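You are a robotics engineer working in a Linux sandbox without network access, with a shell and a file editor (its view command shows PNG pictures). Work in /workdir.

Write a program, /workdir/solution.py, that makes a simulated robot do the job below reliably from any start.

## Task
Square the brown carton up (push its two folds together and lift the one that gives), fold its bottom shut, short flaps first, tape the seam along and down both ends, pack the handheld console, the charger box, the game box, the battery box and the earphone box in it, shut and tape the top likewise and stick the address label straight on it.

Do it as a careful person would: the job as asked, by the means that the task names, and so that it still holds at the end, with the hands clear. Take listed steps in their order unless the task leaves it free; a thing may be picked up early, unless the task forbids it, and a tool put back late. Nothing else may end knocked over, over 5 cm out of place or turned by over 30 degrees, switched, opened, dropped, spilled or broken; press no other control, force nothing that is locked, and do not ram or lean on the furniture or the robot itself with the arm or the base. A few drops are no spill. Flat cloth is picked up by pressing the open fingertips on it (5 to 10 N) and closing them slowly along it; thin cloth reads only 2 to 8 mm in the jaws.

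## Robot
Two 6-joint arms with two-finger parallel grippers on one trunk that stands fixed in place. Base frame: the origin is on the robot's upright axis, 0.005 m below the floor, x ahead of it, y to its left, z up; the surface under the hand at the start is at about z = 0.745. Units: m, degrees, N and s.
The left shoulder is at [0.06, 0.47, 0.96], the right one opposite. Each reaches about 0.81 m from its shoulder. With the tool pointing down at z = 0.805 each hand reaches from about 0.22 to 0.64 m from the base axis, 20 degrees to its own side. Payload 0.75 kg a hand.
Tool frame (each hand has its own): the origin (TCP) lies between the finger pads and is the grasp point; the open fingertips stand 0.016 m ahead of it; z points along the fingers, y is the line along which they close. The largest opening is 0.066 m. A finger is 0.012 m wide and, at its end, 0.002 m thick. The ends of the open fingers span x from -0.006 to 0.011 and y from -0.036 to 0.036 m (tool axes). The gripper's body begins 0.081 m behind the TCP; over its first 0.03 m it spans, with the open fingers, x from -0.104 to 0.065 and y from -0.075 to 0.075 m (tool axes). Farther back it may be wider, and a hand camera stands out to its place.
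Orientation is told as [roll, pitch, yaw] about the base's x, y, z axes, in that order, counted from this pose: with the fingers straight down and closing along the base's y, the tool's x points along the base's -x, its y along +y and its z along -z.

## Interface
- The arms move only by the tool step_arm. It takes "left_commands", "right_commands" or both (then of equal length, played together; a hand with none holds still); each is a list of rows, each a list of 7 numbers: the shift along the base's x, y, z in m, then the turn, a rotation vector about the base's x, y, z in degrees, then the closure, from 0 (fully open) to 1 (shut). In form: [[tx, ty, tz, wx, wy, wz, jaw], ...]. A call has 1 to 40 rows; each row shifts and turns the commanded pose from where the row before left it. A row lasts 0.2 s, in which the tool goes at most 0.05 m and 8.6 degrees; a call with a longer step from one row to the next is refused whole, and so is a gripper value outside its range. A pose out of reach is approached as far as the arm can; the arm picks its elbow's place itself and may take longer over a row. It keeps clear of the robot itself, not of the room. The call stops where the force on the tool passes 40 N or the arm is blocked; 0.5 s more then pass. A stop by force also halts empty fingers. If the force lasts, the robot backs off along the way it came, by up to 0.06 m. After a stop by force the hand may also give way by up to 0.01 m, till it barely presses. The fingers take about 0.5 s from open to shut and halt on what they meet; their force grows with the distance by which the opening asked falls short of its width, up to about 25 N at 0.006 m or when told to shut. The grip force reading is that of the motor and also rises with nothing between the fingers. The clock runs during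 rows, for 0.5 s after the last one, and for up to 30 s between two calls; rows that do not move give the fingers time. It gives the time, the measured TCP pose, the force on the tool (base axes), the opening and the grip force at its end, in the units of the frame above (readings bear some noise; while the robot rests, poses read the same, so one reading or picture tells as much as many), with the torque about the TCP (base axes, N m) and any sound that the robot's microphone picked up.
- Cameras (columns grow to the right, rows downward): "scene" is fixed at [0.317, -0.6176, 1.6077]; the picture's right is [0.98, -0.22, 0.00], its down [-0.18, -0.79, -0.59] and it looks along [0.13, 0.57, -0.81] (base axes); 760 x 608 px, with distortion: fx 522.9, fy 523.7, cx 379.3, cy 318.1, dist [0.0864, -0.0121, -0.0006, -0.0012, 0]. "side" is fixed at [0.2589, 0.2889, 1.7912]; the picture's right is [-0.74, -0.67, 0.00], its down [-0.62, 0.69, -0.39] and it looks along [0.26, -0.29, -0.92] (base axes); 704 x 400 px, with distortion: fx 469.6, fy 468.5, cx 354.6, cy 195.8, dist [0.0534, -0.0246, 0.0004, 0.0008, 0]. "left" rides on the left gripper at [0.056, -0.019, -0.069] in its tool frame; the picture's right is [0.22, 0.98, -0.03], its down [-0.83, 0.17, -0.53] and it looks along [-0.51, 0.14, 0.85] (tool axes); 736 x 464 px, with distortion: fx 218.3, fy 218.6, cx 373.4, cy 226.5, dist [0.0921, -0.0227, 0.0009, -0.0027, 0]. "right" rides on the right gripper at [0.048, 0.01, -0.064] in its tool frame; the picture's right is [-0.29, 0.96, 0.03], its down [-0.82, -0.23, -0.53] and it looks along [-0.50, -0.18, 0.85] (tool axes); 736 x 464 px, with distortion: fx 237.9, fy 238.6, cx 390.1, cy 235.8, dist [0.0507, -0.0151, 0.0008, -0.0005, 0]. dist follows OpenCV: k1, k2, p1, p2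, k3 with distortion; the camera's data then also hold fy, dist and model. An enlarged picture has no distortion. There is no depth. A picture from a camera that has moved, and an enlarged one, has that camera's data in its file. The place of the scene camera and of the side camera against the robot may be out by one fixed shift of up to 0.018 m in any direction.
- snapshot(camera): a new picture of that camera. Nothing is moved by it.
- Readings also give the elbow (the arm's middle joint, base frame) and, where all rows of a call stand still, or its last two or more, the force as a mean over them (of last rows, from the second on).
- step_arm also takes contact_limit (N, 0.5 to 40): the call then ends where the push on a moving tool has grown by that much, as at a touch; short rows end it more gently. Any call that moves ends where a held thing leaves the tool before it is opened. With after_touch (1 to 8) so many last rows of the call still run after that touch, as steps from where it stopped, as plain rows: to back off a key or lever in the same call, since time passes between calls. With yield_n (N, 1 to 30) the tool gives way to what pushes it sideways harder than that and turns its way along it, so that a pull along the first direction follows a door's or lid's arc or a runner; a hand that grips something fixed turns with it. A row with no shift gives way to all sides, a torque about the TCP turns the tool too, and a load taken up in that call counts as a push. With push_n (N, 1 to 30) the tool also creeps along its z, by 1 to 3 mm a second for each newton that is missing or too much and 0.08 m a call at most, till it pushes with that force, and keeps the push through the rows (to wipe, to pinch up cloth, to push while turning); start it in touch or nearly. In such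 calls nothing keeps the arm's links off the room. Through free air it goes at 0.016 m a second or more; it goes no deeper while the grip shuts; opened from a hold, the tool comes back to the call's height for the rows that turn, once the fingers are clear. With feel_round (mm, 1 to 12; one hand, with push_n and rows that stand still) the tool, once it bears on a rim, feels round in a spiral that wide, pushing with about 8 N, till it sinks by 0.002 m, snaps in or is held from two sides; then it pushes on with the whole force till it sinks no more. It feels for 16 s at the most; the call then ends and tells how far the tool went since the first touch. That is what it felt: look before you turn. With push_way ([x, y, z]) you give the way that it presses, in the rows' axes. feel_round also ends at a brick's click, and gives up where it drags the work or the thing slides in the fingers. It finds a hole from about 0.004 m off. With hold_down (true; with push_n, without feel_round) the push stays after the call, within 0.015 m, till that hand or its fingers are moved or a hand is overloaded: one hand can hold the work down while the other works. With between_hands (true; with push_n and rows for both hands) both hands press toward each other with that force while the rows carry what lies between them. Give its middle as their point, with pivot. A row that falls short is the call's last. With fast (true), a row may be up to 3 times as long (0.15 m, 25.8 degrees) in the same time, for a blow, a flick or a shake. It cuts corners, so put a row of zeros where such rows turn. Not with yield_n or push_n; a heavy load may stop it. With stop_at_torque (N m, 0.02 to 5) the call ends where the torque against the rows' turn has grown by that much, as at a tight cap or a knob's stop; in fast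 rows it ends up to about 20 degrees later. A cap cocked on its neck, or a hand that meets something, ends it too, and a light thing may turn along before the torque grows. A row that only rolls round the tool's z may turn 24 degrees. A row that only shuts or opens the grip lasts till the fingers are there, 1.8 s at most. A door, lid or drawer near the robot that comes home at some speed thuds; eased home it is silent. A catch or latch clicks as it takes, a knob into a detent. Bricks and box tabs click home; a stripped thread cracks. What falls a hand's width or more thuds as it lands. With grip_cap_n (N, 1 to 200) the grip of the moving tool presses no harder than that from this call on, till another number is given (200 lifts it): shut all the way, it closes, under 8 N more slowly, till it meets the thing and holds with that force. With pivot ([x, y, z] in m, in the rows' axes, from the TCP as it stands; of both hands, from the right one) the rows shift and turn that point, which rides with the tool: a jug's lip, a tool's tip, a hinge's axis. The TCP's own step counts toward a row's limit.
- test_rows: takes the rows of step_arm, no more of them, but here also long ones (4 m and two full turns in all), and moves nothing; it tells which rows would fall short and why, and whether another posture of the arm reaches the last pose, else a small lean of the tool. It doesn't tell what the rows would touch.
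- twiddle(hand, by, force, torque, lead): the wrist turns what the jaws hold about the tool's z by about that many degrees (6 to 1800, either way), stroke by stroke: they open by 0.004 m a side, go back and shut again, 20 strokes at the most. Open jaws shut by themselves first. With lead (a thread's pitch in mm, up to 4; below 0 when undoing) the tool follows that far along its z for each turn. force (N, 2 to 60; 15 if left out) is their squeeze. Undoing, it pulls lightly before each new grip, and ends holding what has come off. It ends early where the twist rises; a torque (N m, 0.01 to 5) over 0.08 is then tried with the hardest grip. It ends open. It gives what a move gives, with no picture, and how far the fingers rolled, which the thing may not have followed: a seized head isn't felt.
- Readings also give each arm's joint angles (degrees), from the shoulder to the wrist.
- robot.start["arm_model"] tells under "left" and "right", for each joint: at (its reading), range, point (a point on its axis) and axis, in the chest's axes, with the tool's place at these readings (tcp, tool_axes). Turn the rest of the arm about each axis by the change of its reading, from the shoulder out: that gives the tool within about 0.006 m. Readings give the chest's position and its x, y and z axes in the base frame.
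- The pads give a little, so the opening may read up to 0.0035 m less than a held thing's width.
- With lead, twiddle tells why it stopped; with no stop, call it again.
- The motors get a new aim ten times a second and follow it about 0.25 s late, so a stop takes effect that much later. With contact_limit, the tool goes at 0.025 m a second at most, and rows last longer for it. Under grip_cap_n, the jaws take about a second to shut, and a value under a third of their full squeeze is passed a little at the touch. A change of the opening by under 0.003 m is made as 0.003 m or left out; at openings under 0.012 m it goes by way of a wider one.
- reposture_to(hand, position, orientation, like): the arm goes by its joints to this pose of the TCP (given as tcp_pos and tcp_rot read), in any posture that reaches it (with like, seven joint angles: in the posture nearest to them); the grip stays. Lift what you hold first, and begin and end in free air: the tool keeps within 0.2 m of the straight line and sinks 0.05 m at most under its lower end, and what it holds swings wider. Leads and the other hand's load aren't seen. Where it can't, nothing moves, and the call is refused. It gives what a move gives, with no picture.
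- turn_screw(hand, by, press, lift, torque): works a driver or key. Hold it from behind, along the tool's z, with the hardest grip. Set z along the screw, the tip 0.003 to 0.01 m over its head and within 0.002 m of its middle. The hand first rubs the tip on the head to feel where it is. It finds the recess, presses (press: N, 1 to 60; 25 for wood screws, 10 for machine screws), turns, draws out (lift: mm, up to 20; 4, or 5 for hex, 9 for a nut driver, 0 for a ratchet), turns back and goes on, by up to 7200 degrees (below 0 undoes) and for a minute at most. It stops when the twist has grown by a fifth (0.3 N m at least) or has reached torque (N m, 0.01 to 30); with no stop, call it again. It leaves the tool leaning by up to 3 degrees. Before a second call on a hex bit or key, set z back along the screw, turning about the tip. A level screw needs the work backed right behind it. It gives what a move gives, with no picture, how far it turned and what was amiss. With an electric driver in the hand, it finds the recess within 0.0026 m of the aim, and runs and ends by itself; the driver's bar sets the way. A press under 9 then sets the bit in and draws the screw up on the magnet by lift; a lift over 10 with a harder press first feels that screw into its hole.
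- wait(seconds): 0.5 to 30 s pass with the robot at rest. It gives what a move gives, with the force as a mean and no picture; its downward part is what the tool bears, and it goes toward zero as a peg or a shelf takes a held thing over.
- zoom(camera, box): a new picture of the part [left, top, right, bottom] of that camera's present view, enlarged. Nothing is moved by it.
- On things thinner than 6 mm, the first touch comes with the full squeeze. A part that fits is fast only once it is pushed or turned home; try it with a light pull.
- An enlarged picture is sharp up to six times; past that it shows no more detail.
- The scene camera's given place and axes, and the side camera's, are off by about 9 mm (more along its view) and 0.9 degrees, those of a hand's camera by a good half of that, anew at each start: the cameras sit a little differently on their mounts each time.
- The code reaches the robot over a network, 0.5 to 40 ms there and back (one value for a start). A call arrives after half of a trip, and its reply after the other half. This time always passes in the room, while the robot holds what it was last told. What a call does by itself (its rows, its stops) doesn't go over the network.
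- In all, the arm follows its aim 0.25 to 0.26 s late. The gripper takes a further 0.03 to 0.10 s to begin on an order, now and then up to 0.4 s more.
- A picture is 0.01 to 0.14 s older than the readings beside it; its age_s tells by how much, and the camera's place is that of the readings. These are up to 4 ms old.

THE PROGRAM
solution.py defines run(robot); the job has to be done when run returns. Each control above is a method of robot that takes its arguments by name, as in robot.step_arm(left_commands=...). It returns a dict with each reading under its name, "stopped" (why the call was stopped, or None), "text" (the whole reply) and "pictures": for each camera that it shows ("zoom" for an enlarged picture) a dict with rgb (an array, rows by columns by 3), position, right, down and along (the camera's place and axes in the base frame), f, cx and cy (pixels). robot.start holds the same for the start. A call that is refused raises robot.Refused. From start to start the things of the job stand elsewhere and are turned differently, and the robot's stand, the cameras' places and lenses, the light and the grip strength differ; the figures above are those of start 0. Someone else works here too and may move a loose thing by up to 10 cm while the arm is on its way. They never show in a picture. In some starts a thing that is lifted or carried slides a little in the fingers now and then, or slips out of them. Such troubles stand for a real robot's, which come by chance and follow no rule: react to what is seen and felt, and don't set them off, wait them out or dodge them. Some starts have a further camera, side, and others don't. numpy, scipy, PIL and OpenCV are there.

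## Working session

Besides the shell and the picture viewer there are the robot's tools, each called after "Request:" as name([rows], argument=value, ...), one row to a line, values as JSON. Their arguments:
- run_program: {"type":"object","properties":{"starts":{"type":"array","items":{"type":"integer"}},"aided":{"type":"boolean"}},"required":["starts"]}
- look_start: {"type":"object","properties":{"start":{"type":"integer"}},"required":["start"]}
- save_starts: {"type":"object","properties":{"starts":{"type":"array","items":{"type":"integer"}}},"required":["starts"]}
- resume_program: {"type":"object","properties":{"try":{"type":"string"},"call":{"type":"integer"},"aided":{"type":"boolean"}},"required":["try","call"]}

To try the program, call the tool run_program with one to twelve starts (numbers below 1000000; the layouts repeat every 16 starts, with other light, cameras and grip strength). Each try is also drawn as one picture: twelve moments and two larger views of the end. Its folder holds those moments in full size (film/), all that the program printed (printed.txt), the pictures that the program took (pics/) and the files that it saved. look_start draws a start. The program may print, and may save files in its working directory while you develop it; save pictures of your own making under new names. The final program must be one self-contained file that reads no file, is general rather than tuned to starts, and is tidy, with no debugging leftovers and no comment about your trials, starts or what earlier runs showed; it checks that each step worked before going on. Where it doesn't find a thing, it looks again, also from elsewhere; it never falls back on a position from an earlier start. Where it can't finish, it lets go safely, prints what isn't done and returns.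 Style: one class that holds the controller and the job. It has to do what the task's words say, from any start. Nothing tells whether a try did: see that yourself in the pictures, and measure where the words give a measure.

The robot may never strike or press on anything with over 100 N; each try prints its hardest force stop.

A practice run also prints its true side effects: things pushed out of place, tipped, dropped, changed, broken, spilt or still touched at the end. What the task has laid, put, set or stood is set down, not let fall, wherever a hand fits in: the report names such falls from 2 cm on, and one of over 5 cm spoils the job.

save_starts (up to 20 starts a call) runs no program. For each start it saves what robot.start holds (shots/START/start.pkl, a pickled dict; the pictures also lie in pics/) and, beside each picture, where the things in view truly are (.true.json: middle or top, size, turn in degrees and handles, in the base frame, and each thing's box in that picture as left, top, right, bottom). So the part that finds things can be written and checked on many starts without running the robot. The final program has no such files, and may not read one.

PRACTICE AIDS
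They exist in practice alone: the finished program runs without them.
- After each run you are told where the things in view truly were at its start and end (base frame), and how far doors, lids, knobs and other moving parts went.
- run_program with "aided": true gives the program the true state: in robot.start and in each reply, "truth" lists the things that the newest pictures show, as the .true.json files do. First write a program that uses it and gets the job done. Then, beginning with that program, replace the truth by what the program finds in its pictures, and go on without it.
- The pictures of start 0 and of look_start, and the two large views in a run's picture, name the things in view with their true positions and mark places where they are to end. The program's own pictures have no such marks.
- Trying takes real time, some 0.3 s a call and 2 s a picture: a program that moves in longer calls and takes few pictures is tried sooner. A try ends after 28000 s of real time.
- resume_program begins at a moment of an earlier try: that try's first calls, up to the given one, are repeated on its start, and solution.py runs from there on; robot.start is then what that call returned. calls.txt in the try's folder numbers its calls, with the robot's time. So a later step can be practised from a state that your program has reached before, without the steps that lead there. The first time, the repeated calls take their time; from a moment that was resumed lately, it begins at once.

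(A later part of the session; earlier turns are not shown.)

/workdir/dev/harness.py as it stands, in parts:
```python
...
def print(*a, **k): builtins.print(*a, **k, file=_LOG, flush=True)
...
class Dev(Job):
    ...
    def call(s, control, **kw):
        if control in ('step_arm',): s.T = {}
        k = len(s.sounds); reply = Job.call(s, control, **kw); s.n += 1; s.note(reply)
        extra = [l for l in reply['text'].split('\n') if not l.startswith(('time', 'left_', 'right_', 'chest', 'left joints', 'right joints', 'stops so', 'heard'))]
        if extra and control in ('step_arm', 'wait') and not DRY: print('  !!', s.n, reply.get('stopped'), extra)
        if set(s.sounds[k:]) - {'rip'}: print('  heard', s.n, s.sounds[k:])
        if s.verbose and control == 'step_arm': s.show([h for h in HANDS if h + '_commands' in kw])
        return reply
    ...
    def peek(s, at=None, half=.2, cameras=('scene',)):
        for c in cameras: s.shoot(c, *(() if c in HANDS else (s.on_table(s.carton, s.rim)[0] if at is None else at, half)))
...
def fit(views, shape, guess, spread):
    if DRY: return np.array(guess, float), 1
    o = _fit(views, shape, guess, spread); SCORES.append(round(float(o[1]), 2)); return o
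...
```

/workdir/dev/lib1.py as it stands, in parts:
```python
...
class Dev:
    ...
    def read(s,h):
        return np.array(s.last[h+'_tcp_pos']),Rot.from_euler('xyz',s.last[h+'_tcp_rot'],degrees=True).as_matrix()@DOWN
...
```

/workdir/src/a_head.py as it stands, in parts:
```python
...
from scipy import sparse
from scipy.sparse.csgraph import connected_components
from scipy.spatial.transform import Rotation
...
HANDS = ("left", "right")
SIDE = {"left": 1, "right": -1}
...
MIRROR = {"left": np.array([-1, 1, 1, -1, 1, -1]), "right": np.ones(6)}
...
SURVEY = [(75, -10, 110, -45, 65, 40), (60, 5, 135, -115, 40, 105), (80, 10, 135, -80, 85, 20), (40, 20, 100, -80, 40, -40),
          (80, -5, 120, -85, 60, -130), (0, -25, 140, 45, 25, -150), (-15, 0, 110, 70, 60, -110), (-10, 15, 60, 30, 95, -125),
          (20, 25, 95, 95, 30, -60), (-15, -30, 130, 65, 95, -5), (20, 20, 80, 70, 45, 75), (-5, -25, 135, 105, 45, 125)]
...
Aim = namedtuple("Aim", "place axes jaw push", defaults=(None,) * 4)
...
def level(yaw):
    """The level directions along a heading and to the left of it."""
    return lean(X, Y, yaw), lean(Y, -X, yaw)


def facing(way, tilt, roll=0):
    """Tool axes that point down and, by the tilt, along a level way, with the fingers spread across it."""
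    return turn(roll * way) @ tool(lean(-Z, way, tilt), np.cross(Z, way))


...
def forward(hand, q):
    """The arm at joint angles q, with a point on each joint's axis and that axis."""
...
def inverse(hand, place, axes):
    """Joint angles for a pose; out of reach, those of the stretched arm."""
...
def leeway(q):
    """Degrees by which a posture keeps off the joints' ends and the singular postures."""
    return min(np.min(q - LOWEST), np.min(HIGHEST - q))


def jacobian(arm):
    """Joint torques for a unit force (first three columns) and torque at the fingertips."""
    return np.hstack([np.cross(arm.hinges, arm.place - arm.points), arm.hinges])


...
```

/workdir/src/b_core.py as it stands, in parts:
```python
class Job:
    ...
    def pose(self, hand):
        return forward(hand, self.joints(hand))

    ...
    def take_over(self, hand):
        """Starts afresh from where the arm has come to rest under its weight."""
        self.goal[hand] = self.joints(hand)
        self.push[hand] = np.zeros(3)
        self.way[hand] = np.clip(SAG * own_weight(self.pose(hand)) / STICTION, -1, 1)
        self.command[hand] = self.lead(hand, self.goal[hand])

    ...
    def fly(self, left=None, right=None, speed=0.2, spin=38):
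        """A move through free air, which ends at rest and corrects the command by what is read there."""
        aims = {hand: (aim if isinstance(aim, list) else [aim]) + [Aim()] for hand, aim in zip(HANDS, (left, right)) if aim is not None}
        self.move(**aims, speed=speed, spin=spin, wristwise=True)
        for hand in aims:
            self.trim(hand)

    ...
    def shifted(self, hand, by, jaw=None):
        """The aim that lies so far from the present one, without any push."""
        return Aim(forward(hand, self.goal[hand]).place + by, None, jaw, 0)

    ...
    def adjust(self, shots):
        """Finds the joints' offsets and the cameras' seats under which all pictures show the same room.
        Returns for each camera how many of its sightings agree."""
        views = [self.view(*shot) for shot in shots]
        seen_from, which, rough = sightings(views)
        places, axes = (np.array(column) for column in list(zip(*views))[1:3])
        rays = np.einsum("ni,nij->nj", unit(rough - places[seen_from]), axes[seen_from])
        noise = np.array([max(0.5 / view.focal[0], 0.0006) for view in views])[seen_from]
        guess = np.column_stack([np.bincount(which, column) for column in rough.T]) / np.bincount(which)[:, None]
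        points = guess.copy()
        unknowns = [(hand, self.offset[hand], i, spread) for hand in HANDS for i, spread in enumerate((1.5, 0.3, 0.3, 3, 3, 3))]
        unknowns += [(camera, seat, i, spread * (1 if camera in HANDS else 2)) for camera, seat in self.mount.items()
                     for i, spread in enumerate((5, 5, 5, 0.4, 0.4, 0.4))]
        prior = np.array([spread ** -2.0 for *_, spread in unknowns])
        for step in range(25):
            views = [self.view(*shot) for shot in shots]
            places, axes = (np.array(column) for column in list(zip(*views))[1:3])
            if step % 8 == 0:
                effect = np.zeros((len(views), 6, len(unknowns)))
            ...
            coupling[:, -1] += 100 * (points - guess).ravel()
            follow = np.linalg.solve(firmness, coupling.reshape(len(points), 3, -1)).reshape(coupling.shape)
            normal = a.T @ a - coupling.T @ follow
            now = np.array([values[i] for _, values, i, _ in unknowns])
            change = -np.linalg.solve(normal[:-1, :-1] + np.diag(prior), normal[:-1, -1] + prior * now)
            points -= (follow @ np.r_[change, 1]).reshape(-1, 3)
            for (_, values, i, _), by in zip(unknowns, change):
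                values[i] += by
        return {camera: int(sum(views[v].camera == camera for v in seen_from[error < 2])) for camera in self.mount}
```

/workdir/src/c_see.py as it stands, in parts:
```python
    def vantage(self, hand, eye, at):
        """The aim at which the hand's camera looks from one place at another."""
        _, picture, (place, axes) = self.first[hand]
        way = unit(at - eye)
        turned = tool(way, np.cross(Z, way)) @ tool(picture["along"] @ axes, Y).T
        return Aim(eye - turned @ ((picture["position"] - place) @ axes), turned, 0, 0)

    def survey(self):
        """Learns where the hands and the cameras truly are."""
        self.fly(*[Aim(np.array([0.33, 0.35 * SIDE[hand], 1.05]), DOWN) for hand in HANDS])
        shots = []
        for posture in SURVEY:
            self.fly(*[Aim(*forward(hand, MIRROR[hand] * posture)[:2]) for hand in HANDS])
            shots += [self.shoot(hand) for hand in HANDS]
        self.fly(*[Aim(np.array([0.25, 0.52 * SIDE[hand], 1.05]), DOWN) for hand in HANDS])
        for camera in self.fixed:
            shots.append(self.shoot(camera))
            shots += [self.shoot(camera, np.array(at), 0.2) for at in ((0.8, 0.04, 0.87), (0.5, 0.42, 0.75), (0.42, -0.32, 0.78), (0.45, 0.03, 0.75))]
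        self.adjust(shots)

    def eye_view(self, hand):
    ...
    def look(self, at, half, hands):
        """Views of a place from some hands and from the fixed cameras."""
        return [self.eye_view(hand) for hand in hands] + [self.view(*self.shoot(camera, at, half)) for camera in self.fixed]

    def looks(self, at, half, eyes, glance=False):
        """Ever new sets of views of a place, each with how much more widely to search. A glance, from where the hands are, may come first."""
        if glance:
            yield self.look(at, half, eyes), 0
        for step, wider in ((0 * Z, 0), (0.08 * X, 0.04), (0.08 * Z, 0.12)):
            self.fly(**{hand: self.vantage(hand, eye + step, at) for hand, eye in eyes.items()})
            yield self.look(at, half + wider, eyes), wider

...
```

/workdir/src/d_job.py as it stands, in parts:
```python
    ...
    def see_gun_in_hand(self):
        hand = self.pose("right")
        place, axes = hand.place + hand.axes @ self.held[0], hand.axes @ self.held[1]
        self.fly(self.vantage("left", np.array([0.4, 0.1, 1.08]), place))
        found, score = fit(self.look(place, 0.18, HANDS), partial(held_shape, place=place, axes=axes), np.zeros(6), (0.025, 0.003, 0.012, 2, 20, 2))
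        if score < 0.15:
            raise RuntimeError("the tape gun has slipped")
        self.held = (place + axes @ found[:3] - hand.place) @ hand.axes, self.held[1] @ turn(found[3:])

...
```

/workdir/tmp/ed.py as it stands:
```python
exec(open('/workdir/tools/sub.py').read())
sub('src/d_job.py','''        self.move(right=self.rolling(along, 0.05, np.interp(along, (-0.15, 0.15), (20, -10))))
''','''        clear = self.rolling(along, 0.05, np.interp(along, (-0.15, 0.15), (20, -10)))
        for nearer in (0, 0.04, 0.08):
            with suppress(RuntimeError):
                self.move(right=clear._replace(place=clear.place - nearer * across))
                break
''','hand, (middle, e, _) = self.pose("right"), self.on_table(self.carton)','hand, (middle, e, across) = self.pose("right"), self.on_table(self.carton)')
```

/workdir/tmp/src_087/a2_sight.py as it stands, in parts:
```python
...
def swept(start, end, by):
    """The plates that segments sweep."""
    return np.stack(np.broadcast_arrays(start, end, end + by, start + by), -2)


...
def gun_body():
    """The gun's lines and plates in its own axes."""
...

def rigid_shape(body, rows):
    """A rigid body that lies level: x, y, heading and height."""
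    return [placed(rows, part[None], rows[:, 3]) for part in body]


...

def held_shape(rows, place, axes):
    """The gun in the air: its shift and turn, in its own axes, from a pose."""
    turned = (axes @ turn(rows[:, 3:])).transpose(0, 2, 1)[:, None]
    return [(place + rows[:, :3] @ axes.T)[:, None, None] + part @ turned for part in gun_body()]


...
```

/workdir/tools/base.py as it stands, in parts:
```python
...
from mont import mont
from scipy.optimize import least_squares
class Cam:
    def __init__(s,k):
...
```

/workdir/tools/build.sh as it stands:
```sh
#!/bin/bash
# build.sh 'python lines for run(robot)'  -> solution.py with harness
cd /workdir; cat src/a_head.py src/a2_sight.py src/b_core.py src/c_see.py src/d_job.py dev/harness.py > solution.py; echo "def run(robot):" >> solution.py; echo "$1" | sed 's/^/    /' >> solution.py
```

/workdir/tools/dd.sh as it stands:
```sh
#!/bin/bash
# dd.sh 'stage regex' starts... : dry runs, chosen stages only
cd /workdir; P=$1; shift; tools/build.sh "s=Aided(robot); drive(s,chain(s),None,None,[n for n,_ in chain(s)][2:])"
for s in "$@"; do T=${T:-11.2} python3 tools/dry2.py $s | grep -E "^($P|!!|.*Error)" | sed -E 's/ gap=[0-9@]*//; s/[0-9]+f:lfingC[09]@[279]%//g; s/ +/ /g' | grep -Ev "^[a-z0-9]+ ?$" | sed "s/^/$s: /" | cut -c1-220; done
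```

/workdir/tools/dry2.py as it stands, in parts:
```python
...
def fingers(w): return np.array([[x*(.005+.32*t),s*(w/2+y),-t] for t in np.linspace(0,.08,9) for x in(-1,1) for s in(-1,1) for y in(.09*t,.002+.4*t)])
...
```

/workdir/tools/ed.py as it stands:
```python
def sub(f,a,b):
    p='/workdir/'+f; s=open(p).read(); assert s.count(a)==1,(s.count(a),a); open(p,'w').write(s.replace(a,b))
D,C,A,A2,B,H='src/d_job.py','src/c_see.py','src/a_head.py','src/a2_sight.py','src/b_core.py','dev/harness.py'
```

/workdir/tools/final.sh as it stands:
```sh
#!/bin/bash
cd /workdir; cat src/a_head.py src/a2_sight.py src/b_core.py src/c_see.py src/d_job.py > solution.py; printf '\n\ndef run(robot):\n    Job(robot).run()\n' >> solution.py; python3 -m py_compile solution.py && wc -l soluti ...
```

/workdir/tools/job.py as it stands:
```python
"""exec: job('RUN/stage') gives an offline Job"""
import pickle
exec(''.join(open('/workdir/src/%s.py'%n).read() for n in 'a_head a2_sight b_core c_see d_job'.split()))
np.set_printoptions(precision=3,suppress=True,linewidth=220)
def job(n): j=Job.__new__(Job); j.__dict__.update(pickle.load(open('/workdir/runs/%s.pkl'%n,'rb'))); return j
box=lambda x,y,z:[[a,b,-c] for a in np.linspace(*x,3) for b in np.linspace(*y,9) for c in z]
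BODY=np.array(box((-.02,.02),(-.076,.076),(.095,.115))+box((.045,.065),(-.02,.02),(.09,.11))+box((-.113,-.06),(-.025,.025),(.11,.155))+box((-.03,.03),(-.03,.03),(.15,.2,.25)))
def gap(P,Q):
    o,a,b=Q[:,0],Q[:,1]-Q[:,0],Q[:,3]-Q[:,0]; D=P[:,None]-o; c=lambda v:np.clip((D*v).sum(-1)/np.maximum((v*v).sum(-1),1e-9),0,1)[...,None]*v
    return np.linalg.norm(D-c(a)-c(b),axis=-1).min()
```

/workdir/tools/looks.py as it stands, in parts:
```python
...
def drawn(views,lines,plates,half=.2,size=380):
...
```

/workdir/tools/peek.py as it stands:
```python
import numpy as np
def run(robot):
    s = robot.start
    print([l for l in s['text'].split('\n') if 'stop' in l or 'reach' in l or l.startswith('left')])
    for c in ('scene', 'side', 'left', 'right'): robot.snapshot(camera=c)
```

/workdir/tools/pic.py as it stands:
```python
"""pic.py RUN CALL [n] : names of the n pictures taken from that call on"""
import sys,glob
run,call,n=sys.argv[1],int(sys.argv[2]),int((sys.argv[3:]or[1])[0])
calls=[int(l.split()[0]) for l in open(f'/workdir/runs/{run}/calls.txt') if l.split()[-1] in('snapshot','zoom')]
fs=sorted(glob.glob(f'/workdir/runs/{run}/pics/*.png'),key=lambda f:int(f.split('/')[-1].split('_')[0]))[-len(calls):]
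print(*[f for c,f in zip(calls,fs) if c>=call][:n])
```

```bash
cd /workdir && cat > tmp/e1.py <<'EOF'
exec(open('/workdir/tools/ed.py').read())
sub(A2,'''def held_shape(rows, place, axes):
    """The gun in the air: its shift and turn, in its own axes, from a pose."""''','''def loose_shape(body, place, axes, rows):
    """A rigid body in the air: its shift and turn, in its own axes, from a pose."""''')
sub(A2,'for part in gun_body()]','for part in body]')
sub(D,'partial(held_shape, place=place, axes=axes)','partial(loose_shape, gun_body(), place, axes)')
sub(A2,'''def rigid_shape(''','''def fingers_body():
    """The lines and plates of the open fingers, in the tool's axes."""
    corners = np.array([[[x, side * (0.033 + y), -back] for x, y in ((-half, inner), (half, inner), (half, outer), (-half, outer))]
                        for back, half, inner, outer in ((0, 0.002, 0, 0.002), (0.07, 0.022, 0, 0.028)) for side in (-1, 1)])
    tips, roots = corners[:2], corners[2:]
    return np.stack([tips, roots], 2).reshape(-1, 2, 3), swept(tips[:, 0], tips[:, 1], -0.07 * Z)


def rigid_shape(''')
sub(C,'''        self.adjust(shots)
''','''        agreeing = self.adjust(shots)
        for hand, other in (HANDS, HANDS[::-1]):
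            if agreeing[hand] < 200:
                self.watch_fingers(hand, other)

    def watch_fingers(self, hand, other):
        """Finds the joints' offsets of a hand whose camera is dazzled, by where the other cameras see its fingers."""
        slopes, misses, noise = [], [], np.repeat([0.002, 0.03], 3)
        for posture in SURVEY:
            arm = forward(hand, MIRROR[hand] * posture)
            self.fly(**{hand: Aim(*arm[:2]), other: self.vantage(other, np.array([0.3, 0.33 * SIDE[other], 1.2]), arm.place - 0.1 * Z)})
            arm = self.pose(hand)
            found = fit(self.look(arm.place, 0.1, [other]), partial(loose_shape, fingers_body(), *arm[:2]), np.zeros(6), np.repeat([0.03, 8], 3))[0]
            slopes.append(np.radians(jacobian(arm).T))
            misses.append(np.r_[arm.axes @ found[:3], arm.axes @ np.radians(found[3:])])
        self.offset[hand] += least_squares(lambda by: np.r_[((slopes @ by - misses) / noise).ravel(), by / PLAY], np.zeros(6), loss="cauchy").x
        self.take_over(hand)
''')
sub(C,'enumerate((1.5, 0.3, 0.3, 3, 3, 3))','enumerate(PLAY)')
sub(A,'DOWN = ','PLAY = np.array([1.5, 0.3, 0.3, 3, 3, 3])  # degrees by which a joint may be off its reading\nDOWN = ')
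sub(A,'from scipy.sparse.csgraph','from scipy.optimize import least_squares\nfrom scipy.sparse.csgraph')
sub(C,'''for camera in self.mount}


''','''for camera in self.mount}

''')
EOF
python3 tmp/e1.py; cat > tmp/y5.py <<'EOF'
exec(open('/workdir/tools/job.py').read())
j=job('089_start17/splay')
for p in SURVEY:
    a=forward('right',np.array(p,float)); v=j.vantage('left',np.array([.3,.33,1.2]),a.place-.1*Z); b=forward('left',MIRROR['left']*p); w=j.vantage('right',np.array([.3,-.33,1.2]),b.place-.1*Z)
    print(a.place.round(2),a.axes[:,2].round(1),v.place.round(2),inverse('left',*v[:2]).round(),round(leeway(inverse('right',*w[:2]))))
EOF
python3 tmp/y5.py
```

```text
[ 0.29 -0.15  1.06] [ 0.7  0.1 -0.7] [0.31 0.24 1.15] [-24. -10.  85. -29.  98.  67.] 29
[ 0.38 -0.16  0.93] [ 0.9  0.3 -0.4] [0.32 0.26 1.14] [-27.  -8.  83. -19.  98.  55.] 29
[ 0.31 -0.25  0.96] [ 1.  -0.3 -0.2] [0.31 0.25 1.15] [-26.  -9.  85. -25.  98.  63.] 28
[ 0.57 -0.22  0.97] [ 0.9 -0.1 -0.5] [0.34 0.26 1.15] [-24. -12.  87. -22.  88.  44.] 39
[ 0.31 -0.11  1.08] [ 0.9  0.3 -0.3] [0.31 0.24 1.15] [-24. -10.  85. -29.  96.  65.] 30
[ 0.41 -0.41  0.99] [ 0.7  0.3 -0.7] [0.32 0.24 1.16] [-22. -12.  88. -31.  92.  61.] 34
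[ 0.51 -0.41  1.06] [ 0.6  0.7 -0.4] [0.33 0.24 1.17] [-20. -14.  91. -34.  85.  58.] 41
[ 0.53 -0.44  1.13] [ 0.2  0.5 -0.9] [0.33 0.24 1.18] [-18. -16.  93. -39.  83.  61.] 43
[ 0.59 -0.16  0.97] [ 0.6  0.7 -0.4] [0.35 0.26 1.15] [-24. -12.  87. -20.  87.  39.] 39
[ 0.27 -0.32  1.11] [ 0.1  0.9 -0.4] [0.3  0.24 1.17] [-20. -11.  88. -40.  96.  73.] 30
[ 0.57 -0.13  1.09] [ 0.4  0.8 -0.4] [0.35 0.26 1.16] [-21. -15.  91. -26.  81.  43.] 45
[ 0.44 -0.36  1.14] [ 0.8  0.6 -0.1] [0.33 0.24 1.17] [-18. -15.  92. -40.  86.  64.] 40Traceback (most recent call last):
  File "/workdir/tmp/e1.py", line 35, in <module>
    sub(C,'enumerate((1.5, 0.3, 0.3, 3, 3, 3))','enumerate(PLAY)')
    ~~~^^^^^^^^^^^^^^^^^^^^^^^^^^^^^^^^^^^^^^^^^^^^^^^^^^^^^^^^^^^
  File "<string>", line 2, in sub
AssertionError: (0, 'enumerate((1.5, 0.3, 0.3, 3, 3, 3))')
```

```bash
cd /workdir && cat > tools/ed.py <<'EOF'
def sub(a,b):
    fs=[f for f in ['src/%s.py'%n for n in 'a_head a2_sight b_core c_see d_job'.split()]+['dev/harness.py'] if a in open('/workdir/'+f).read()]
    assert len(fs)==1,(fs,a); p='/workdir/'+fs[0]; s=open(p).read(); assert s.count(a)==1,(s.count(a),a); open(p,'w').write(s.replace(a,b))
EOF
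cat > tmp/e1.py <<'EOF'
exec(open('/workdir/tools/ed.py').read())
sub('enumerate((1.5, 0.3, 0.3, 3, 3, 3))','enumerate(PLAY)')
sub('DOWN = ','PLAY = np.array([1.5, 0.3, 0.3, 3, 3, 3])  # degrees by which a joint may be off its reading\nDOWN = ')
sub('from scipy.sparse.csgraph','from scipy.optimize import least_squares\nfrom scipy.sparse.csgraph')
sub('''for camera in self.mount}

''','''for camera in self.mount}
''')
sub('''        slopes, misses, noise = [], [], np.repeat([0.002, 0.03], 3)
        for posture in SURVEY:
            arm = forward(hand, MIRROR[hand] * posture)
            self.fly(**{hand: Aim(*arm[:2]), other: self.vantage(other, np.array([0.3, 0.33 * SIDE[other], 1.2]), arm.place - 0.1 * Z)})
''','''        slopes, misses, noise, at = [], [], np.repeat([0.002, 0.03], 3), np.array([0.48, 0, 0.88])
        for yaw, tilt in ((0, 35), (0, 70), (45, 55), (45, 25), (90, 35), (90, 70)):
            self.fly(**{hand: Aim(at, facing(level(yaw * SIDE[other])[0], tilt)), other: self.vantage(other, at + [-0.08, 0.24 * SIDE[other], 0.2], at - 0.05 * Z)})
''')
EOF
python3 tmp/e1.py; tools/build.sh "s=Aided(robot); s.survey(); print(s.offset, scores()); s.save('a')
if s.nl == 0:
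    for h,o in (HANDS,HANDS[::-1]):
        old=s.offset[h].copy(); s.watch_fingers(h,o); print(s.offset[h]-old, scores()); s.offset[h]=old; s.take_over(h)"
```

```text
(no output)
```

Request:
run_program(starts=[0,10], aided=true)

```text
start 0: the program crashed; ended at 73 s after 57 calls; force stops 0; side effects: none; picture: runs/093_start0/film.png
truly, at the start (base frame, m): brown carton middle [0.402, 0.073, 0.747], turned -82.0 degrees; handheld console middle [0.537, 0.358, 0.763], turned -112.0 degrees; brown carton inside top [0.358, 0.066, 0.824], turned -82.0 degrees; charger box middle [0.614, 0.282, 0.771], turned 17.0 degrees; game box middle [0.645, 0.417, 0.763], turned -106.0 degrees; battery box middle [0.71, 0.265, 0.764], turned -159.0 degrees; earphone box middle [0.721, 0.377, 0.767], turned 164.0 degrees; address label middle [0.314, -0.424, 0.828], turned -101.0 degrees; brown carton back bottom flap middle [0.334, -0.088, 0.756], turned to 0.0 degrees (shut 90.0, open 0.0); brown carton back wall middle [0.422, -0.076, 0.756], turned to 178.0 degrees (shut 90.0, open 0.0); brown carton front bottom flap middle [0.314, 0.06, 0.747], turned to 0.0 degrees (shut 90.0, open 0.0); brown carton right bottom flap middle [0.343, -0.122, 0.75], turned to -0.0 degrees (shut 90.0, open 0.0); brown carton right wall middle [0.427, -0.111, 0.75], turned to 2.0 degrees (shut 90.0, open 0.0); brown carton left bottom flap middle [0.313, 0.096, 0.754], turned to 0.0 degrees (shut 90.0, open 0.0); brown carton left wall middle [0.397, 0.107, 0.754], turned to 2.0 degrees (shut 90.0, open 0.0); brown carton back top flap middle [0.51, -0.064, 0.756], turned to 0.0 degrees (shut 90.0, open 0.0)
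truly, at the end (base frame, m): brown carton middle [0.402, 0.073, 0.747], turned -82.0 degrees; handheld console middle [0.537, 0.358, 0.763], turned -112.0 degrees; brown carton inside top [0.358, 0.066, 0.824], turned -82.0 degrees; charger box middle [0.614, 0.282, 0.771], turned 17.0 degrees; game box middle [0.645, 0.417, 0.763], turned -106.0 degrees; battery box middle [0.71, 0.265, 0.764], turned -159.0 degrees; earphone box middle [0.721, 0.377, 0.767], turned 164.0 degrees; address label middle [0.314, -0.424, 0.828], turned -101.0 degrees; brown carton back top flap middle [0.51, -0.064, 0.756], turned to 0.0 degrees (shut 90.0, open 0.0); brown carton back wall middle [0.422, -0.076, 0.756], turned to 178.0 degrees (shut 90.0, open 0.0); brown carton right top flap middle [0.511, -0.099, 0.75], turned to -0.0 degrees (shut 90.0, open 0.0); brown carton front top flap middle [0.49, 0.085, 0.747], turned to 0.0 degrees (shut 90.0, open 0.0); brown carton right wall middle [0.427, -0.111, 0.75], turned to 2.0 degrees (shut 90.0, open 0.0); brown carton left top flap middle [0.481, 0.119, 0.754], turned to 0.0 degrees (shut 90.0, open 0.0); brown carton left wall middle [0.397, 0.107, 0.754], turned to 2.0 degrees (shut 90.0, open 0.0); brown carton back bottom flap middle [0.334, -0.088, 0.756], turned to 0.0 degrees (shut 90.0, open 0.0)
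truly, parts that move: brown carton back bottom flap turns from 90 (shut) to 0 (open) degrees: 0 at the start, 0 to 0 on the way, 0 at the end; brown carton back wall turns from 90 (shut) to 0 (open) degrees: 178 at the start, 178 to 178 on the way, 178 at the end; brown carton front bottom flap turns from 90 (shut) to 0 (open) degrees: 0 at the start, 0 to 0 on the way, 0 at the end; brown carton right bottom flap turns from 90 (shut) to 0 (open) degrees: -0 at the start, -0 to -0 on the way, -0 at the end; brown carton right wall turns from 90 (shut) to 0 (open) degrees: 2 at the start, 2 to 2 on the way, 2 at the end; brown carton left bottom flap turns from 90 (shut) to 0 (open) degrees: 0 at the start, 0 to 0 on the way, 0 at the end; brown carton left wall turns from 90 (shut) to 0 (open) degrees: 2 at the start, 2 to 2 on the way, 2 at the end; brown carton back top flap turns from 90 (shut) to 0 (open) degrees: 0 at the start, 0 to 0 on the way, 0 at the end
Traceback (most recent call last):
  File "solution.py", line 1614, in run
    s=Aided(robot); s.survey(); print(s.offset, scores()); s.save('a')
                    ~~~~~~~~^^
  File "solution.py", line 1521, in survey
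    if not DRY: Job.survey(s)
                ~~~~~~~~~~^^^
  File "solution.py", line 732, in survey
    self.watch_fingers(hand, other)
    ~~~~~~~~~~~~~~~~~~^^^^^^^^^^^^^
  File "solution.py", line 738, in watch_fingers
    self.fly(**{hand: Aim(at, facing(level(yaw * SIDE[other])[0], tilt)), other: self.vantage(other, at + [-0.08, 0.24 * SIDE[other], 0.2], at - 0.05 * Z)})
    ~~~~~~~~^^^^^^^^^^^^^^^^^^^^^^^^^^^^^^^^^^^^^^^^^^^^^^^^^^^^^^^^^^^^^^^^^^^^^^^^^^^^^^^^^^^^^^^^^^^^^^^^^^^^^^^^^^^^^^^^^^^^^^^^^^^^^^^^^^^^^^^^^^^^^^^^
  File "solution.py", line 595, in fly
    self.move(**aims, speed=speed, spin=spin, wristwise=True)
    ~~~~~~~~~^^^^^^^^^^^^^^^^^^^^^^^^^^^^^^^^^^^^^^^^^^^^^^^^
  File "solution.py", line 590, in move
    self.play({hand: self.path(hand, aims[hand], shares, wristwise) for hand in aims})
    ~~~~~~~~~^^^^^^^^^^^^^^^^^^^^^^^^^^^^^^^^^^^^^^^^^^^^^^^^^^^^^^^^^^^^^^^^^^^^^^^^^
  File "solution.py", line 1450, in play
    if not s.chunk or DRY: return Job.play(s, paths, *a, **k)
                                  ~~~~~~~~^^^^^^^^^^^^^^^^^^^
  File "solution.py", line 536, in play
    raise RuntimeError(f"the {hand} hand cannot get to {forward(hand, postures[-1]).place.round(2)}")
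RuntimeError: the right hand cannot get to [0.48 0.   0.88]

start 10: the program crashed; ended at 74 s after 57 calls; force stops 0; side effects: none; picture: runs/093_start10/film.png
truly, at the start (base frame, m): handheld console middle [0.703, 0.54, 0.754], turned -83.0 degrees; brown carton inside top [0.438, 0.246, 0.815], turned -99.0 degrees; charger box middle [0.607, 0.56, 0.762], turned -162.0 degrees; game box middle [0.619, 0.462, 0.754], turned -46.0 degrees; battery box middle [0.524, 0.571, 0.755], turned 179.0 degrees; earphone box middle [0.496, 0.478, 0.758], turned 45.0 degrees; address label middle [0.409, -0.38, 0.82], turned -86.0 degrees; brown carton back bottom flap middle [0.372, 0.105, 0.748], turned to 0.0 degrees (shut 90.0, open 0.0); brown carton back wall middle [0.46, 0.092, 0.748], turned to 178.0 degrees (shut 90.0, open 0.0); brown carton front bottom flap middle [0.394, 0.253, 0.738], turned to 0.0 degrees (shut 90.0, open 0.0); brown carton back top flap middle [0.548, 0.078, 0.748], turned to 0.0 degrees (shut 90.0, open 0.0); brown carton left bottom flap middle [0.403, 0.287, 0.745], turned to 0.0 degrees (shut 90.0, open 0.0); brown carton left wall middle [0.487, 0.275, 0.745], turned to 2.0 degrees (shut 90.0, open 0.0); black job board middle [0.587, 0.506, 0.741], turned 84.0 degrees; red tape gun middle [0.466, -0.253, 0.774], turned 14.0 degrees; brown carton front top flap middle [0.57, 0.227, 0.738], turned to 0.0 degrees (shut 90.0, open 0.0)
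truly, at the end (base frame, m): brown carton middle [0.482, 0.24, 0.738], turned -99.0 degrees; handheld console middle [0.703, 0.54, 0.754], turned -83.0 degrees; brown carton inside top [0.438, 0.246, 0.815], turned -99.0 degrees; charger box middle [0.607, 0.56, 0.762], turned -162.0 degrees; game box middle [0.619, 0.462, 0.754], turned -46.0 degrees; battery box middle [0.524, 0.571, 0.755], turned 179.0 degrees; earphone box middle [0.496, 0.478, 0.758], turned 45.0 degrees; address label middle [0.409, -0.38, 0.82], turned -86.0 degrees; brown carton right wall middle [0.454, 0.057, 0.741], turned to 2.0 degrees (shut 90.0, open 0.0); brown carton back wall middle [0.46, 0.092, 0.748], turned to 178.0 degrees (shut 90.0, open 0.0); brown carton right top flap middle [0.539, 0.044, 0.741], turned to -0.0 degrees (shut 90.0, open 0.0); brown carton back top flap middle [0.548, 0.078, 0.748], turned to 0.0 degrees (shut 90.0, open 0.0); brown carton right bottom flap middle [0.371, 0.07, 0.741], turned to -0.0 degrees (shut 90.0, open 0.0); brown carton back bottom flap middle [0.372, 0.105, 0.748], turned to 0.0 degrees (shut 90.0, open 0.0); red tape gun middle [0.466, -0.253, 0.774], turned 14.0 degrees; brown carton front top flap middle [0.57, 0.227, 0.738], turned to 0.0 degrees (shut 90.0, open 0.0)
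truly, parts that move: brown carton back bottom flap turns from 90 (shut) to 0 (open) degrees: 0 at the start, 0 to 0 on the way, 0 at the end; brown carton back wall turns from 90 (shut) to 0 (open) degrees: 178 at the start, 178 to 178 on the way, 178 at the end; brown carton front bottom flap turns from 90 (shut) to 0 (open) degrees: 0 at the start, 0 to 0 on the way, 0 at the end; brown carton back top flap turns from 90 (shut) to 0 (open) degrees: 0 at the start, 0 to 0 on the way, 0 at the end; brown carton left bottom flap turns from 90 (shut) to 0 (open) degrees: 0 at the start, 0 to 0 on the way, 0 at the end; brown carton left wall turns from 90 (shut) to 0 (open) degrees: 2 at the start, 2 to 2 on the way, 2 at the end; brown carton front top flap turns from 90 (shut) to 0 (open) degrees: 0 at the start, 0 to 0 on the way, 0 at the end; brown carton left top flap turns from 90 (shut) to 0 (open) degrees: 0 at the start, 0 to 0 on the way, 0 at the end
Traceback (most recent call last):
  File "solution.py", line 1617, in run
    old=s.offset[h].copy(); s.watch_fingers(h,o); print(s.offset[h]-old, scores()); s.offset[h]=old; s.take_over(h)
                            ~~~~~~~~~~~~~~~^^^^^
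  File "solution.py", line 738, in watch_fingers
    self.fly(**{hand: Aim(at, facing(level(yaw * SIDE[other])[0], tilt)), other: self.vantage(other, at + [-0.08, 0.24 * SIDE[other], 0.2], at - 0.05 * Z)})
    ~~~~~~~~^^^^^^^^^^^^^^^^^^^^^^^^^^^^^^^^^^^^^^^^^^^^^^^^^^^^^^^^^^^^^^^^^^^^^^^^^^^^^^^^^^^^^^^^^^^^^^^^^^^^^^^^^^^^^^^^^^^^^^^^^^^^^^^^^^^^^^^^^^^^^^^^
  File "solution.py", line 595, in fly
    self.move(**aims, speed=speed, spin=spin, wristwise=True)
    ~~~~~~~~~^^^^^^^^^^^^^^^^^^^^^^^^^^^^^^^^^^^^^^^^^^^^^^^^
  File "solution.py", line 590, in move
    self.play({hand: self.path(hand, aims[hand], shares, wristwise) for hand in aims})
    ~~~~~~~~~^^^^^^^^^^^^^^^^^^^^^^^^^^^^^^^^^^^^^^^^^^^^^^^^^^^^^^^^^^^^^^^^^^^^^^^^^
  File "solution.py", line 1450, in play
    if not s.chunk or DRY: return Job.play(s, paths, *a, **k)
                                  ~~~~~~~~^^^^^^^^^^^^^^^^^^^
  File "solution.py", line 536, in play
    raise RuntimeError(f"the {hand} hand cannot get to {forward(hand, postures[-1]).place.round(2)}")
RuntimeError: the left hand cannot get to [ 0.48 -0.    0.88]
```

```bash
cd /workdir && tail -n 5 runs/093*/log.txt | cut -c1-250; cat > tmp/y6.py <<'EOF'
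exec(open('/workdir/tools/looks.py').read())
T=[]
for i,f in enumerate(sorted(glob.glob('/workdir/runs/093_start10/look_*'))[6:]):
    L=look(f); a=forward('right',L['q']['right']); l,p=loose_shape(fingers_body(),*a[:2],np.zeros((1,6))); T.append(cv2.vconcat(drawn(L['views'],l[0],p[0],.09,250)))
cv2.imwrite('/workdir/tmp/v.png',cv2.hconcat(T))
EOF
python3 tmp/y6.py
```

```text
==> runs/093_start0/log.txt <==
adjust 3355 0 510 595

==> runs/093_start10/log.txt <==
adjust 3408 2548 475 664
{'left': array([ 0.979, -0.03 ,  0.47 , -2.097, -0.195, -3.807]), 'right': array([ 0.481,  0.203,  0.002, -0.699, -0.622,  0.361])} []
== a call 49 t 51 cpu 17Traceback (most recent call last):
  File "/workdir/tmp/y6.py", line 5, in <module>
    cv2.imwrite('/workdir/tmp/v.png',cv2.hconcat(T))
    ~~~~~~~~~~~^^^^^^^^^^^^^^^^^^^^^^^^^^^^^^^^^^^^^
cv2.error: OpenCV(4.12.0) /io/opencv/modules/imgcodecs/src/loadsave.cpp:1146: error: (-215:Assertion failed) !_img.empty() in function 'imwrite'
```

View /workdir/tmp/v.png

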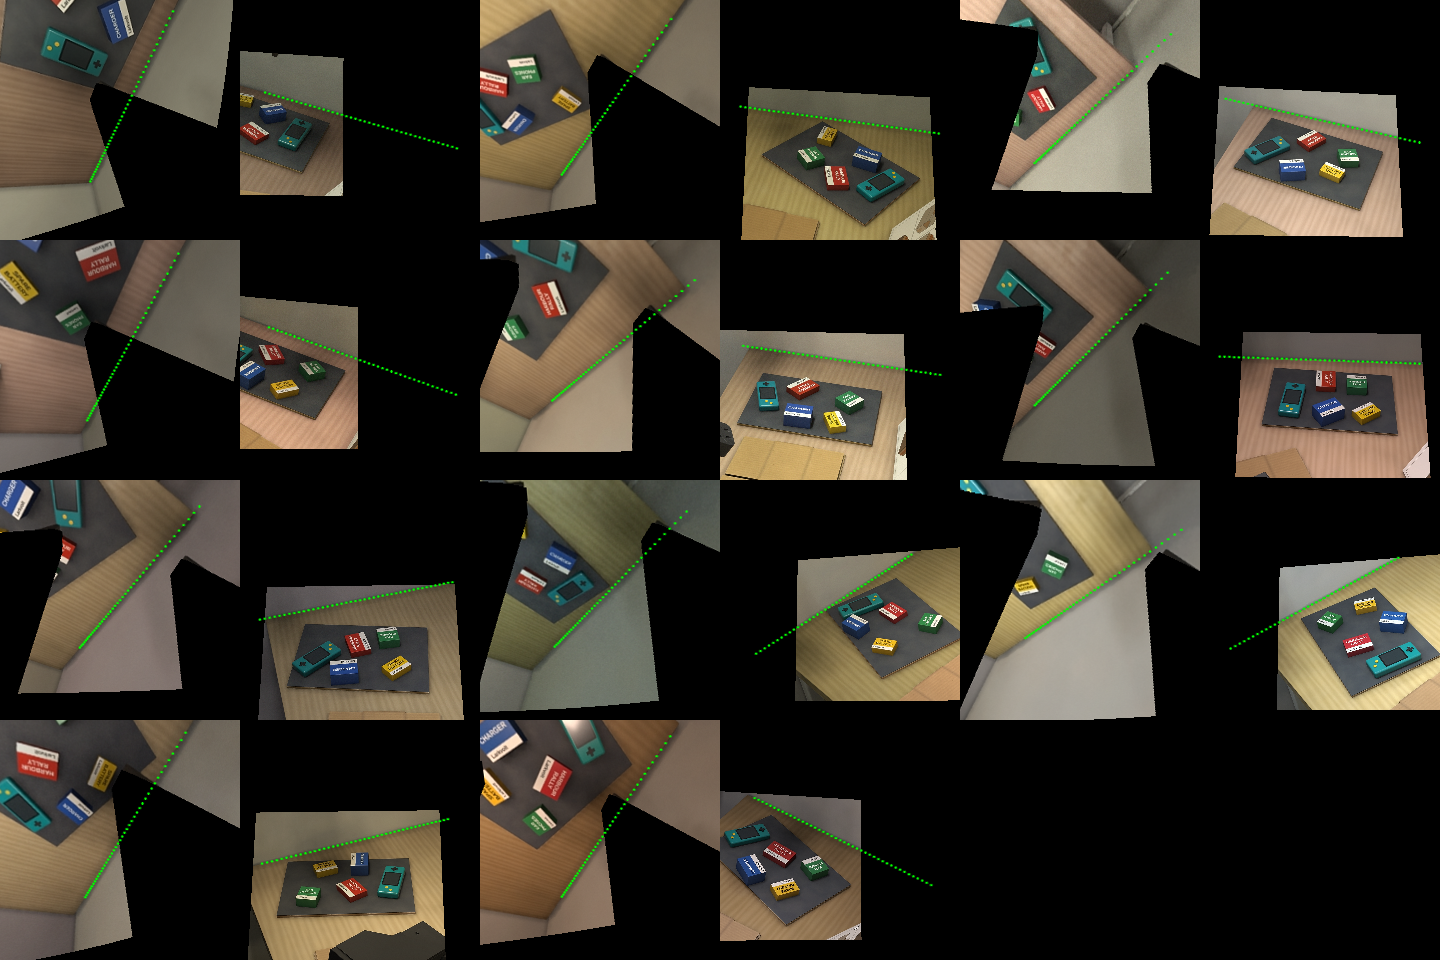

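```bash
cd /workdir && cat > tmp/y5.py <<'EOF'
exec(open('/workdir/tools/job.py').read())
j=job('089_start17/splay'); at=np.array([.45,-.04,.88])
for yaw,tilt in ((0,70),(0,35),(45,25),(90,35),(90,70),(115,55)): print(inverse('right',at,facing(level(yaw)[0],tilt)).round())
print(inverse('left',*j.vantage('left',at+[-.08,.24,.2],at-.05*Z)[:2]).round())
EOF
python3 tmp/y5.py; cat > tmp/e1.py <<'EOF'
exec(open('/workdir/tools/ed.py').read())
sub('np.array([0.48, 0, 0.88])','np.array([0.45, 0.04 * SIDE[hand], 0.88])')
sub('((0, 35), (0, 70), (45, 55), (45, 25), (90, 35), (90, 70))','((0, 70), (0, 35), (45, 25), (90, 35), (90, 70), (115, 55))')
sub('''        self.take_over(hand)

    def eye_view''','''        self.take_over(hand)
        self.fly(**{hand: self.shifted(hand, 0.15 * (Z + SIDE[hand] * Y))})

    def eye_view''')
EOF
python3 tmp/e1.py;  tools/build.sh "s=Aided(robot,'093_start10/a')
for h,o in (HANDS,HANDS[::-1]):
    old=s.offset[h].copy(); drive(s,[(h,lambda:s.watch_fingers(h,o))]); print(s.offset[h]-old, scores()); s.offset[h]=old; s.take_over(h)"
```

```text
[ 66.  41.  90. -89.  60. 126.]
[ 58.  37.  75. -37.  55.  76.]
[48. 32. 79. -2. 44.  4.]
[ 38.  35.  78.  36.  50. -71.]
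[  30.   38.   95.   95.   55. -129.]
[  30.   47.   66.   58.   73. -106.]
[-39.  18.  73. -11.  83.  38.]
```

Request:
resume_program(try="093_start10", call=49)

```text
start 10: the program ran to its end; ended at 91 s after 50 calls; force stops 0; side effects: none; picture: runs/094_start10/film.png
truly, at the start (base frame, m): handheld console middle [0.703, 0.54, 0.754], turned -83.0 degrees; brown carton inside top [0.438, 0.246, 0.815], turned -99.0 degrees; charger box middle [0.607, 0.56, 0.762], turned -162.0 degrees; game box middle [0.619, 0.462, 0.754], turned -46.0 degrees; battery box middle [0.524, 0.571, 0.755], turned 179.0 degrees; earphone box middle [0.496, 0.478, 0.758], turned 45.0 degrees; address label middle [0.409, -0.38, 0.82], turned -86.0 degrees; brown carton back bottom flap middle [0.372, 0.105, 0.748], turned to 0.0 degrees (shut 90.0, open 0.0); brown carton back wall middle [0.46, 0.092, 0.748], turned to 178.0 degrees (shut 90.0, open 0.0); brown carton front bottom flap middle [0.394, 0.253, 0.738], turned to 0.0 degrees (shut 90.0, open 0.0); brown carton back top flap middle [0.548, 0.078, 0.748], turned to 0.0 degrees (shut 90.0, open 0.0); brown carton left bottom flap middle [0.403, 0.287, 0.745], turned to 0.0 degrees (shut 90.0, open 0.0); brown carton left wall middle [0.487, 0.275, 0.745], turned to 2.0 degrees (shut 90.0, open 0.0); black job board middle [0.587, 0.506, 0.741], turned 84.0 degrees; red tape gun middle [0.466, -0.253, 0.774], turned 14.0 degrees; brown carton front top flap middle [0.57, 0.227, 0.738], turned to 0.0 degrees (shut 90.0, open 0.0)
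truly, at the end (base frame, m): brown carton middle [0.482, 0.24, 0.738], turned -99.0 degrees; handheld console middle [0.703, 0.54, 0.754], turned -83.0 degrees; brown carton inside top [0.438, 0.246, 0.815], turned -99.0 degrees; charger box middle [0.607, 0.56, 0.762], turned -162.0 degrees; game box middle [0.619, 0.462, 0.754], turned -46.0 degrees; battery box middle [0.524, 0.571, 0.755], turned 179.0 degrees; earphone box middle [0.496, 0.478, 0.758], turned 45.0 degrees; address label middle [0.409, -0.38, 0.82], turned -86.0 degrees; red tape gun middle [0.466, -0.253, 0.774], turned 14.0 degrees; brown carton back bottom flap middle [0.372, 0.105, 0.748], turned to 0.0 degrees (shut 90.0, open 0.0); brown carton back wall middle [0.46, 0.092, 0.748], turned to 178.0 degrees (shut 90.0, open 0.0); brown carton right bottom flap middle [0.371, 0.07, 0.741], turned to -0.0 degrees (shut 90.0, open 0.0); brown carton right wall middle [0.454, 0.057, 0.741], turned to 2.0 degrees (shut 90.0, open 0.0); brown carton front bottom flap middle [0.394, 0.253, 0.738], turned to 0.0 degrees (shut 90.0, open 0.0); brown carton left bottom flap middle [0.403, 0.287, 0.745], turned to 0.0 degrees (shut 90.0, open 0.0); label feeder middle [0.434, -0.378, 0.782], turned -86.0 degrees
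truly, parts that move: brown carton back bottom flap turns from 90 (shut) to 0 (open) degrees: 0 at the start, 0 to 0 on the way, 0 at the end; brown carton back wall turns from 90 (shut) to 0 (open) degrees: 178 at the start, 178 to 178 on the way, 178 at the end; brown carton front bottom flap turns from 90 (shut) to 0 (open) degrees: 0 at the start, 0 to 0 on the way, 0 at the end; brown carton back top flap turns from 90 (shut) to 0 (open) degrees: 0 at the start, 0 to 0 on the way, 0 at the end; brown carton left bottom flap turns from 90 (shut) to 0 (open) degrees: 0 at the start, 0 to 0 on the way, 0 at the end; brown carton left wall turns from 90 (shut) to 0 (open) degrees: 2 at the start, 2 to 2 on the way, 2 at the end; brown carton front top flap turns from 90 (shut) to 0 (open) degrees: 0 at the start, 0 to 0 on the way, 0 at the end; brown carton left top flap turns from 90 (shut) to 0 (open) degrees: 0 at the start, 0 to 0 on the way, 0 at the end
```

```bash
cd /workdir && tail -n 7 runs/094*/log.txt | cut -c1-250; sed -i 's/093_/094_/' tmp/y6.py; python3 tmp/y6.py
```

```text
== left call 49 t 51 cpu 0
== end call 74 t 71 cpu 2
[ 0.011  0.242  0.008 -0.085 -0.204  1.969] [0.27, 0.21, 0.24, 0.24, 0.32, 0.34]
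== right call 74 t 71 cpu 2
== end call 99 t 91 cpu 3
[-0.005  0.164 -0.004 -0.585  0.061 -0.566] [0.28, 0.26, 0.27, 0.24, 0.28, 0.31]
```

```bash
cd /workdir && cat > tmp/y6.py <<'EOF'
exec(open('/workdir/tools/looks.py').read())
def body(h0,o0,h1,i1,o1,b0):
    c=np.array([[[x,s*(.033+y),-b] for x,y in((-h,i),(h,i),(h,o),(-h,o))] for b,h,i,o in((b0,h0,0,o0),(.07,h1,i1,o1)) for s in(-1,1)])
    return np.stack([c[:2],c[2:]],2).reshape(-1,2,3)
O=[];T=[]
for i,f in enumerate(sorted(glob.glob('/workdir/runs/094_start10/look_*'))):
    L=look(f); h=HANDS[i//6]; a=forward(h,L['q'][h]); P=a.place+fingers_body()[1]@a.axes.T
    sh=lambda rows:(np.array([a.place+body(*r_,0)@a.axes.T for r_ in rows]),P[None])
    o,sc=fit(L['views'],sh,[.003,.003,.022,0,.028],[.003,.003,.012,.008,.012]); O.append(np.r_[o*1e3,sc])
    if i in(7,10): l,p=sh(o[None]); T+=drawn(L['views'],l[0],p[0],.08,240)
print(np.median(O,0),np.std(O,0)); cv2.imwrite('/workdir/tmp/v.png',cv2.hconcat(T))
EOF
python3 tmp/y6.py
```

```text
[ 2.037  2.926 26.16   6.555 29.097  0.309] [1.719 0.967 5.153 3.076 2.795 0.063]
```

View /workdir/tmp/v.png

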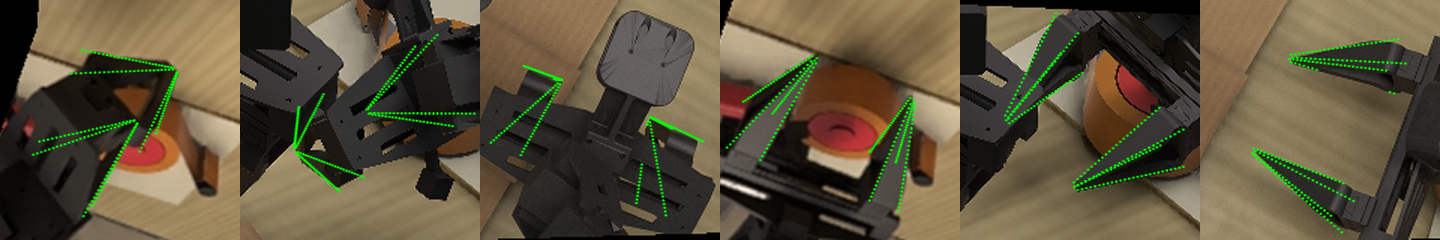

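```bash
cd /workdir && python3 - <<'EOF'
exec(open('/workdir/tools/ed.py').read())
sub('((0, 0.002, 0, 0.002), (0.07, 0.022, 0, 0.028))','((0, 0.002, 0, 0.003), (0.07, 0.026, 0.005, 0.029))')
sub("if set(s.sounds[k:]) - {'rip'}:","if set(s.sounds[k:]) - {'rip', 'snap'}:")
sub("print('  !!', s.n, reply.get('stopped'), extra)","reply.get('stopped') or print('  !!', s.n, extra)")
EOF
cat > tools/brief.sh <<'EOF'
#!/bin/bash
# brief.sh N : mishaps and the log's end for the N newest runs
cd /workdir; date; for R in $(ls -d runs/* | sort | tail -$1); do echo "#### $R $(grep '^==' $R/log.txt | tail -1 | cut -d' ' -f2,4) label $(grep hanging $R/log.txt | tail -1 | tr -d ' ' | cut -c8-) drags $(grep -c ' drag ' $R/log.txt) tapes $(grep -c '^  tape ' $R/log.txt)"; awk '/^==/{s=$2} /MISHAP|!!|heard|NOTE|Error/{print s,$0}' $R/log.txt | sed 's/  */ /g; s/the arms were stopped: stopped //; s/the force on the tool passed its limit//; s/(the readings.*//' | cut -c1-${3:-170} | head -${4:-8}; done
EOF
tools/dd.sh nothing 0
```

```text
(no output)
```

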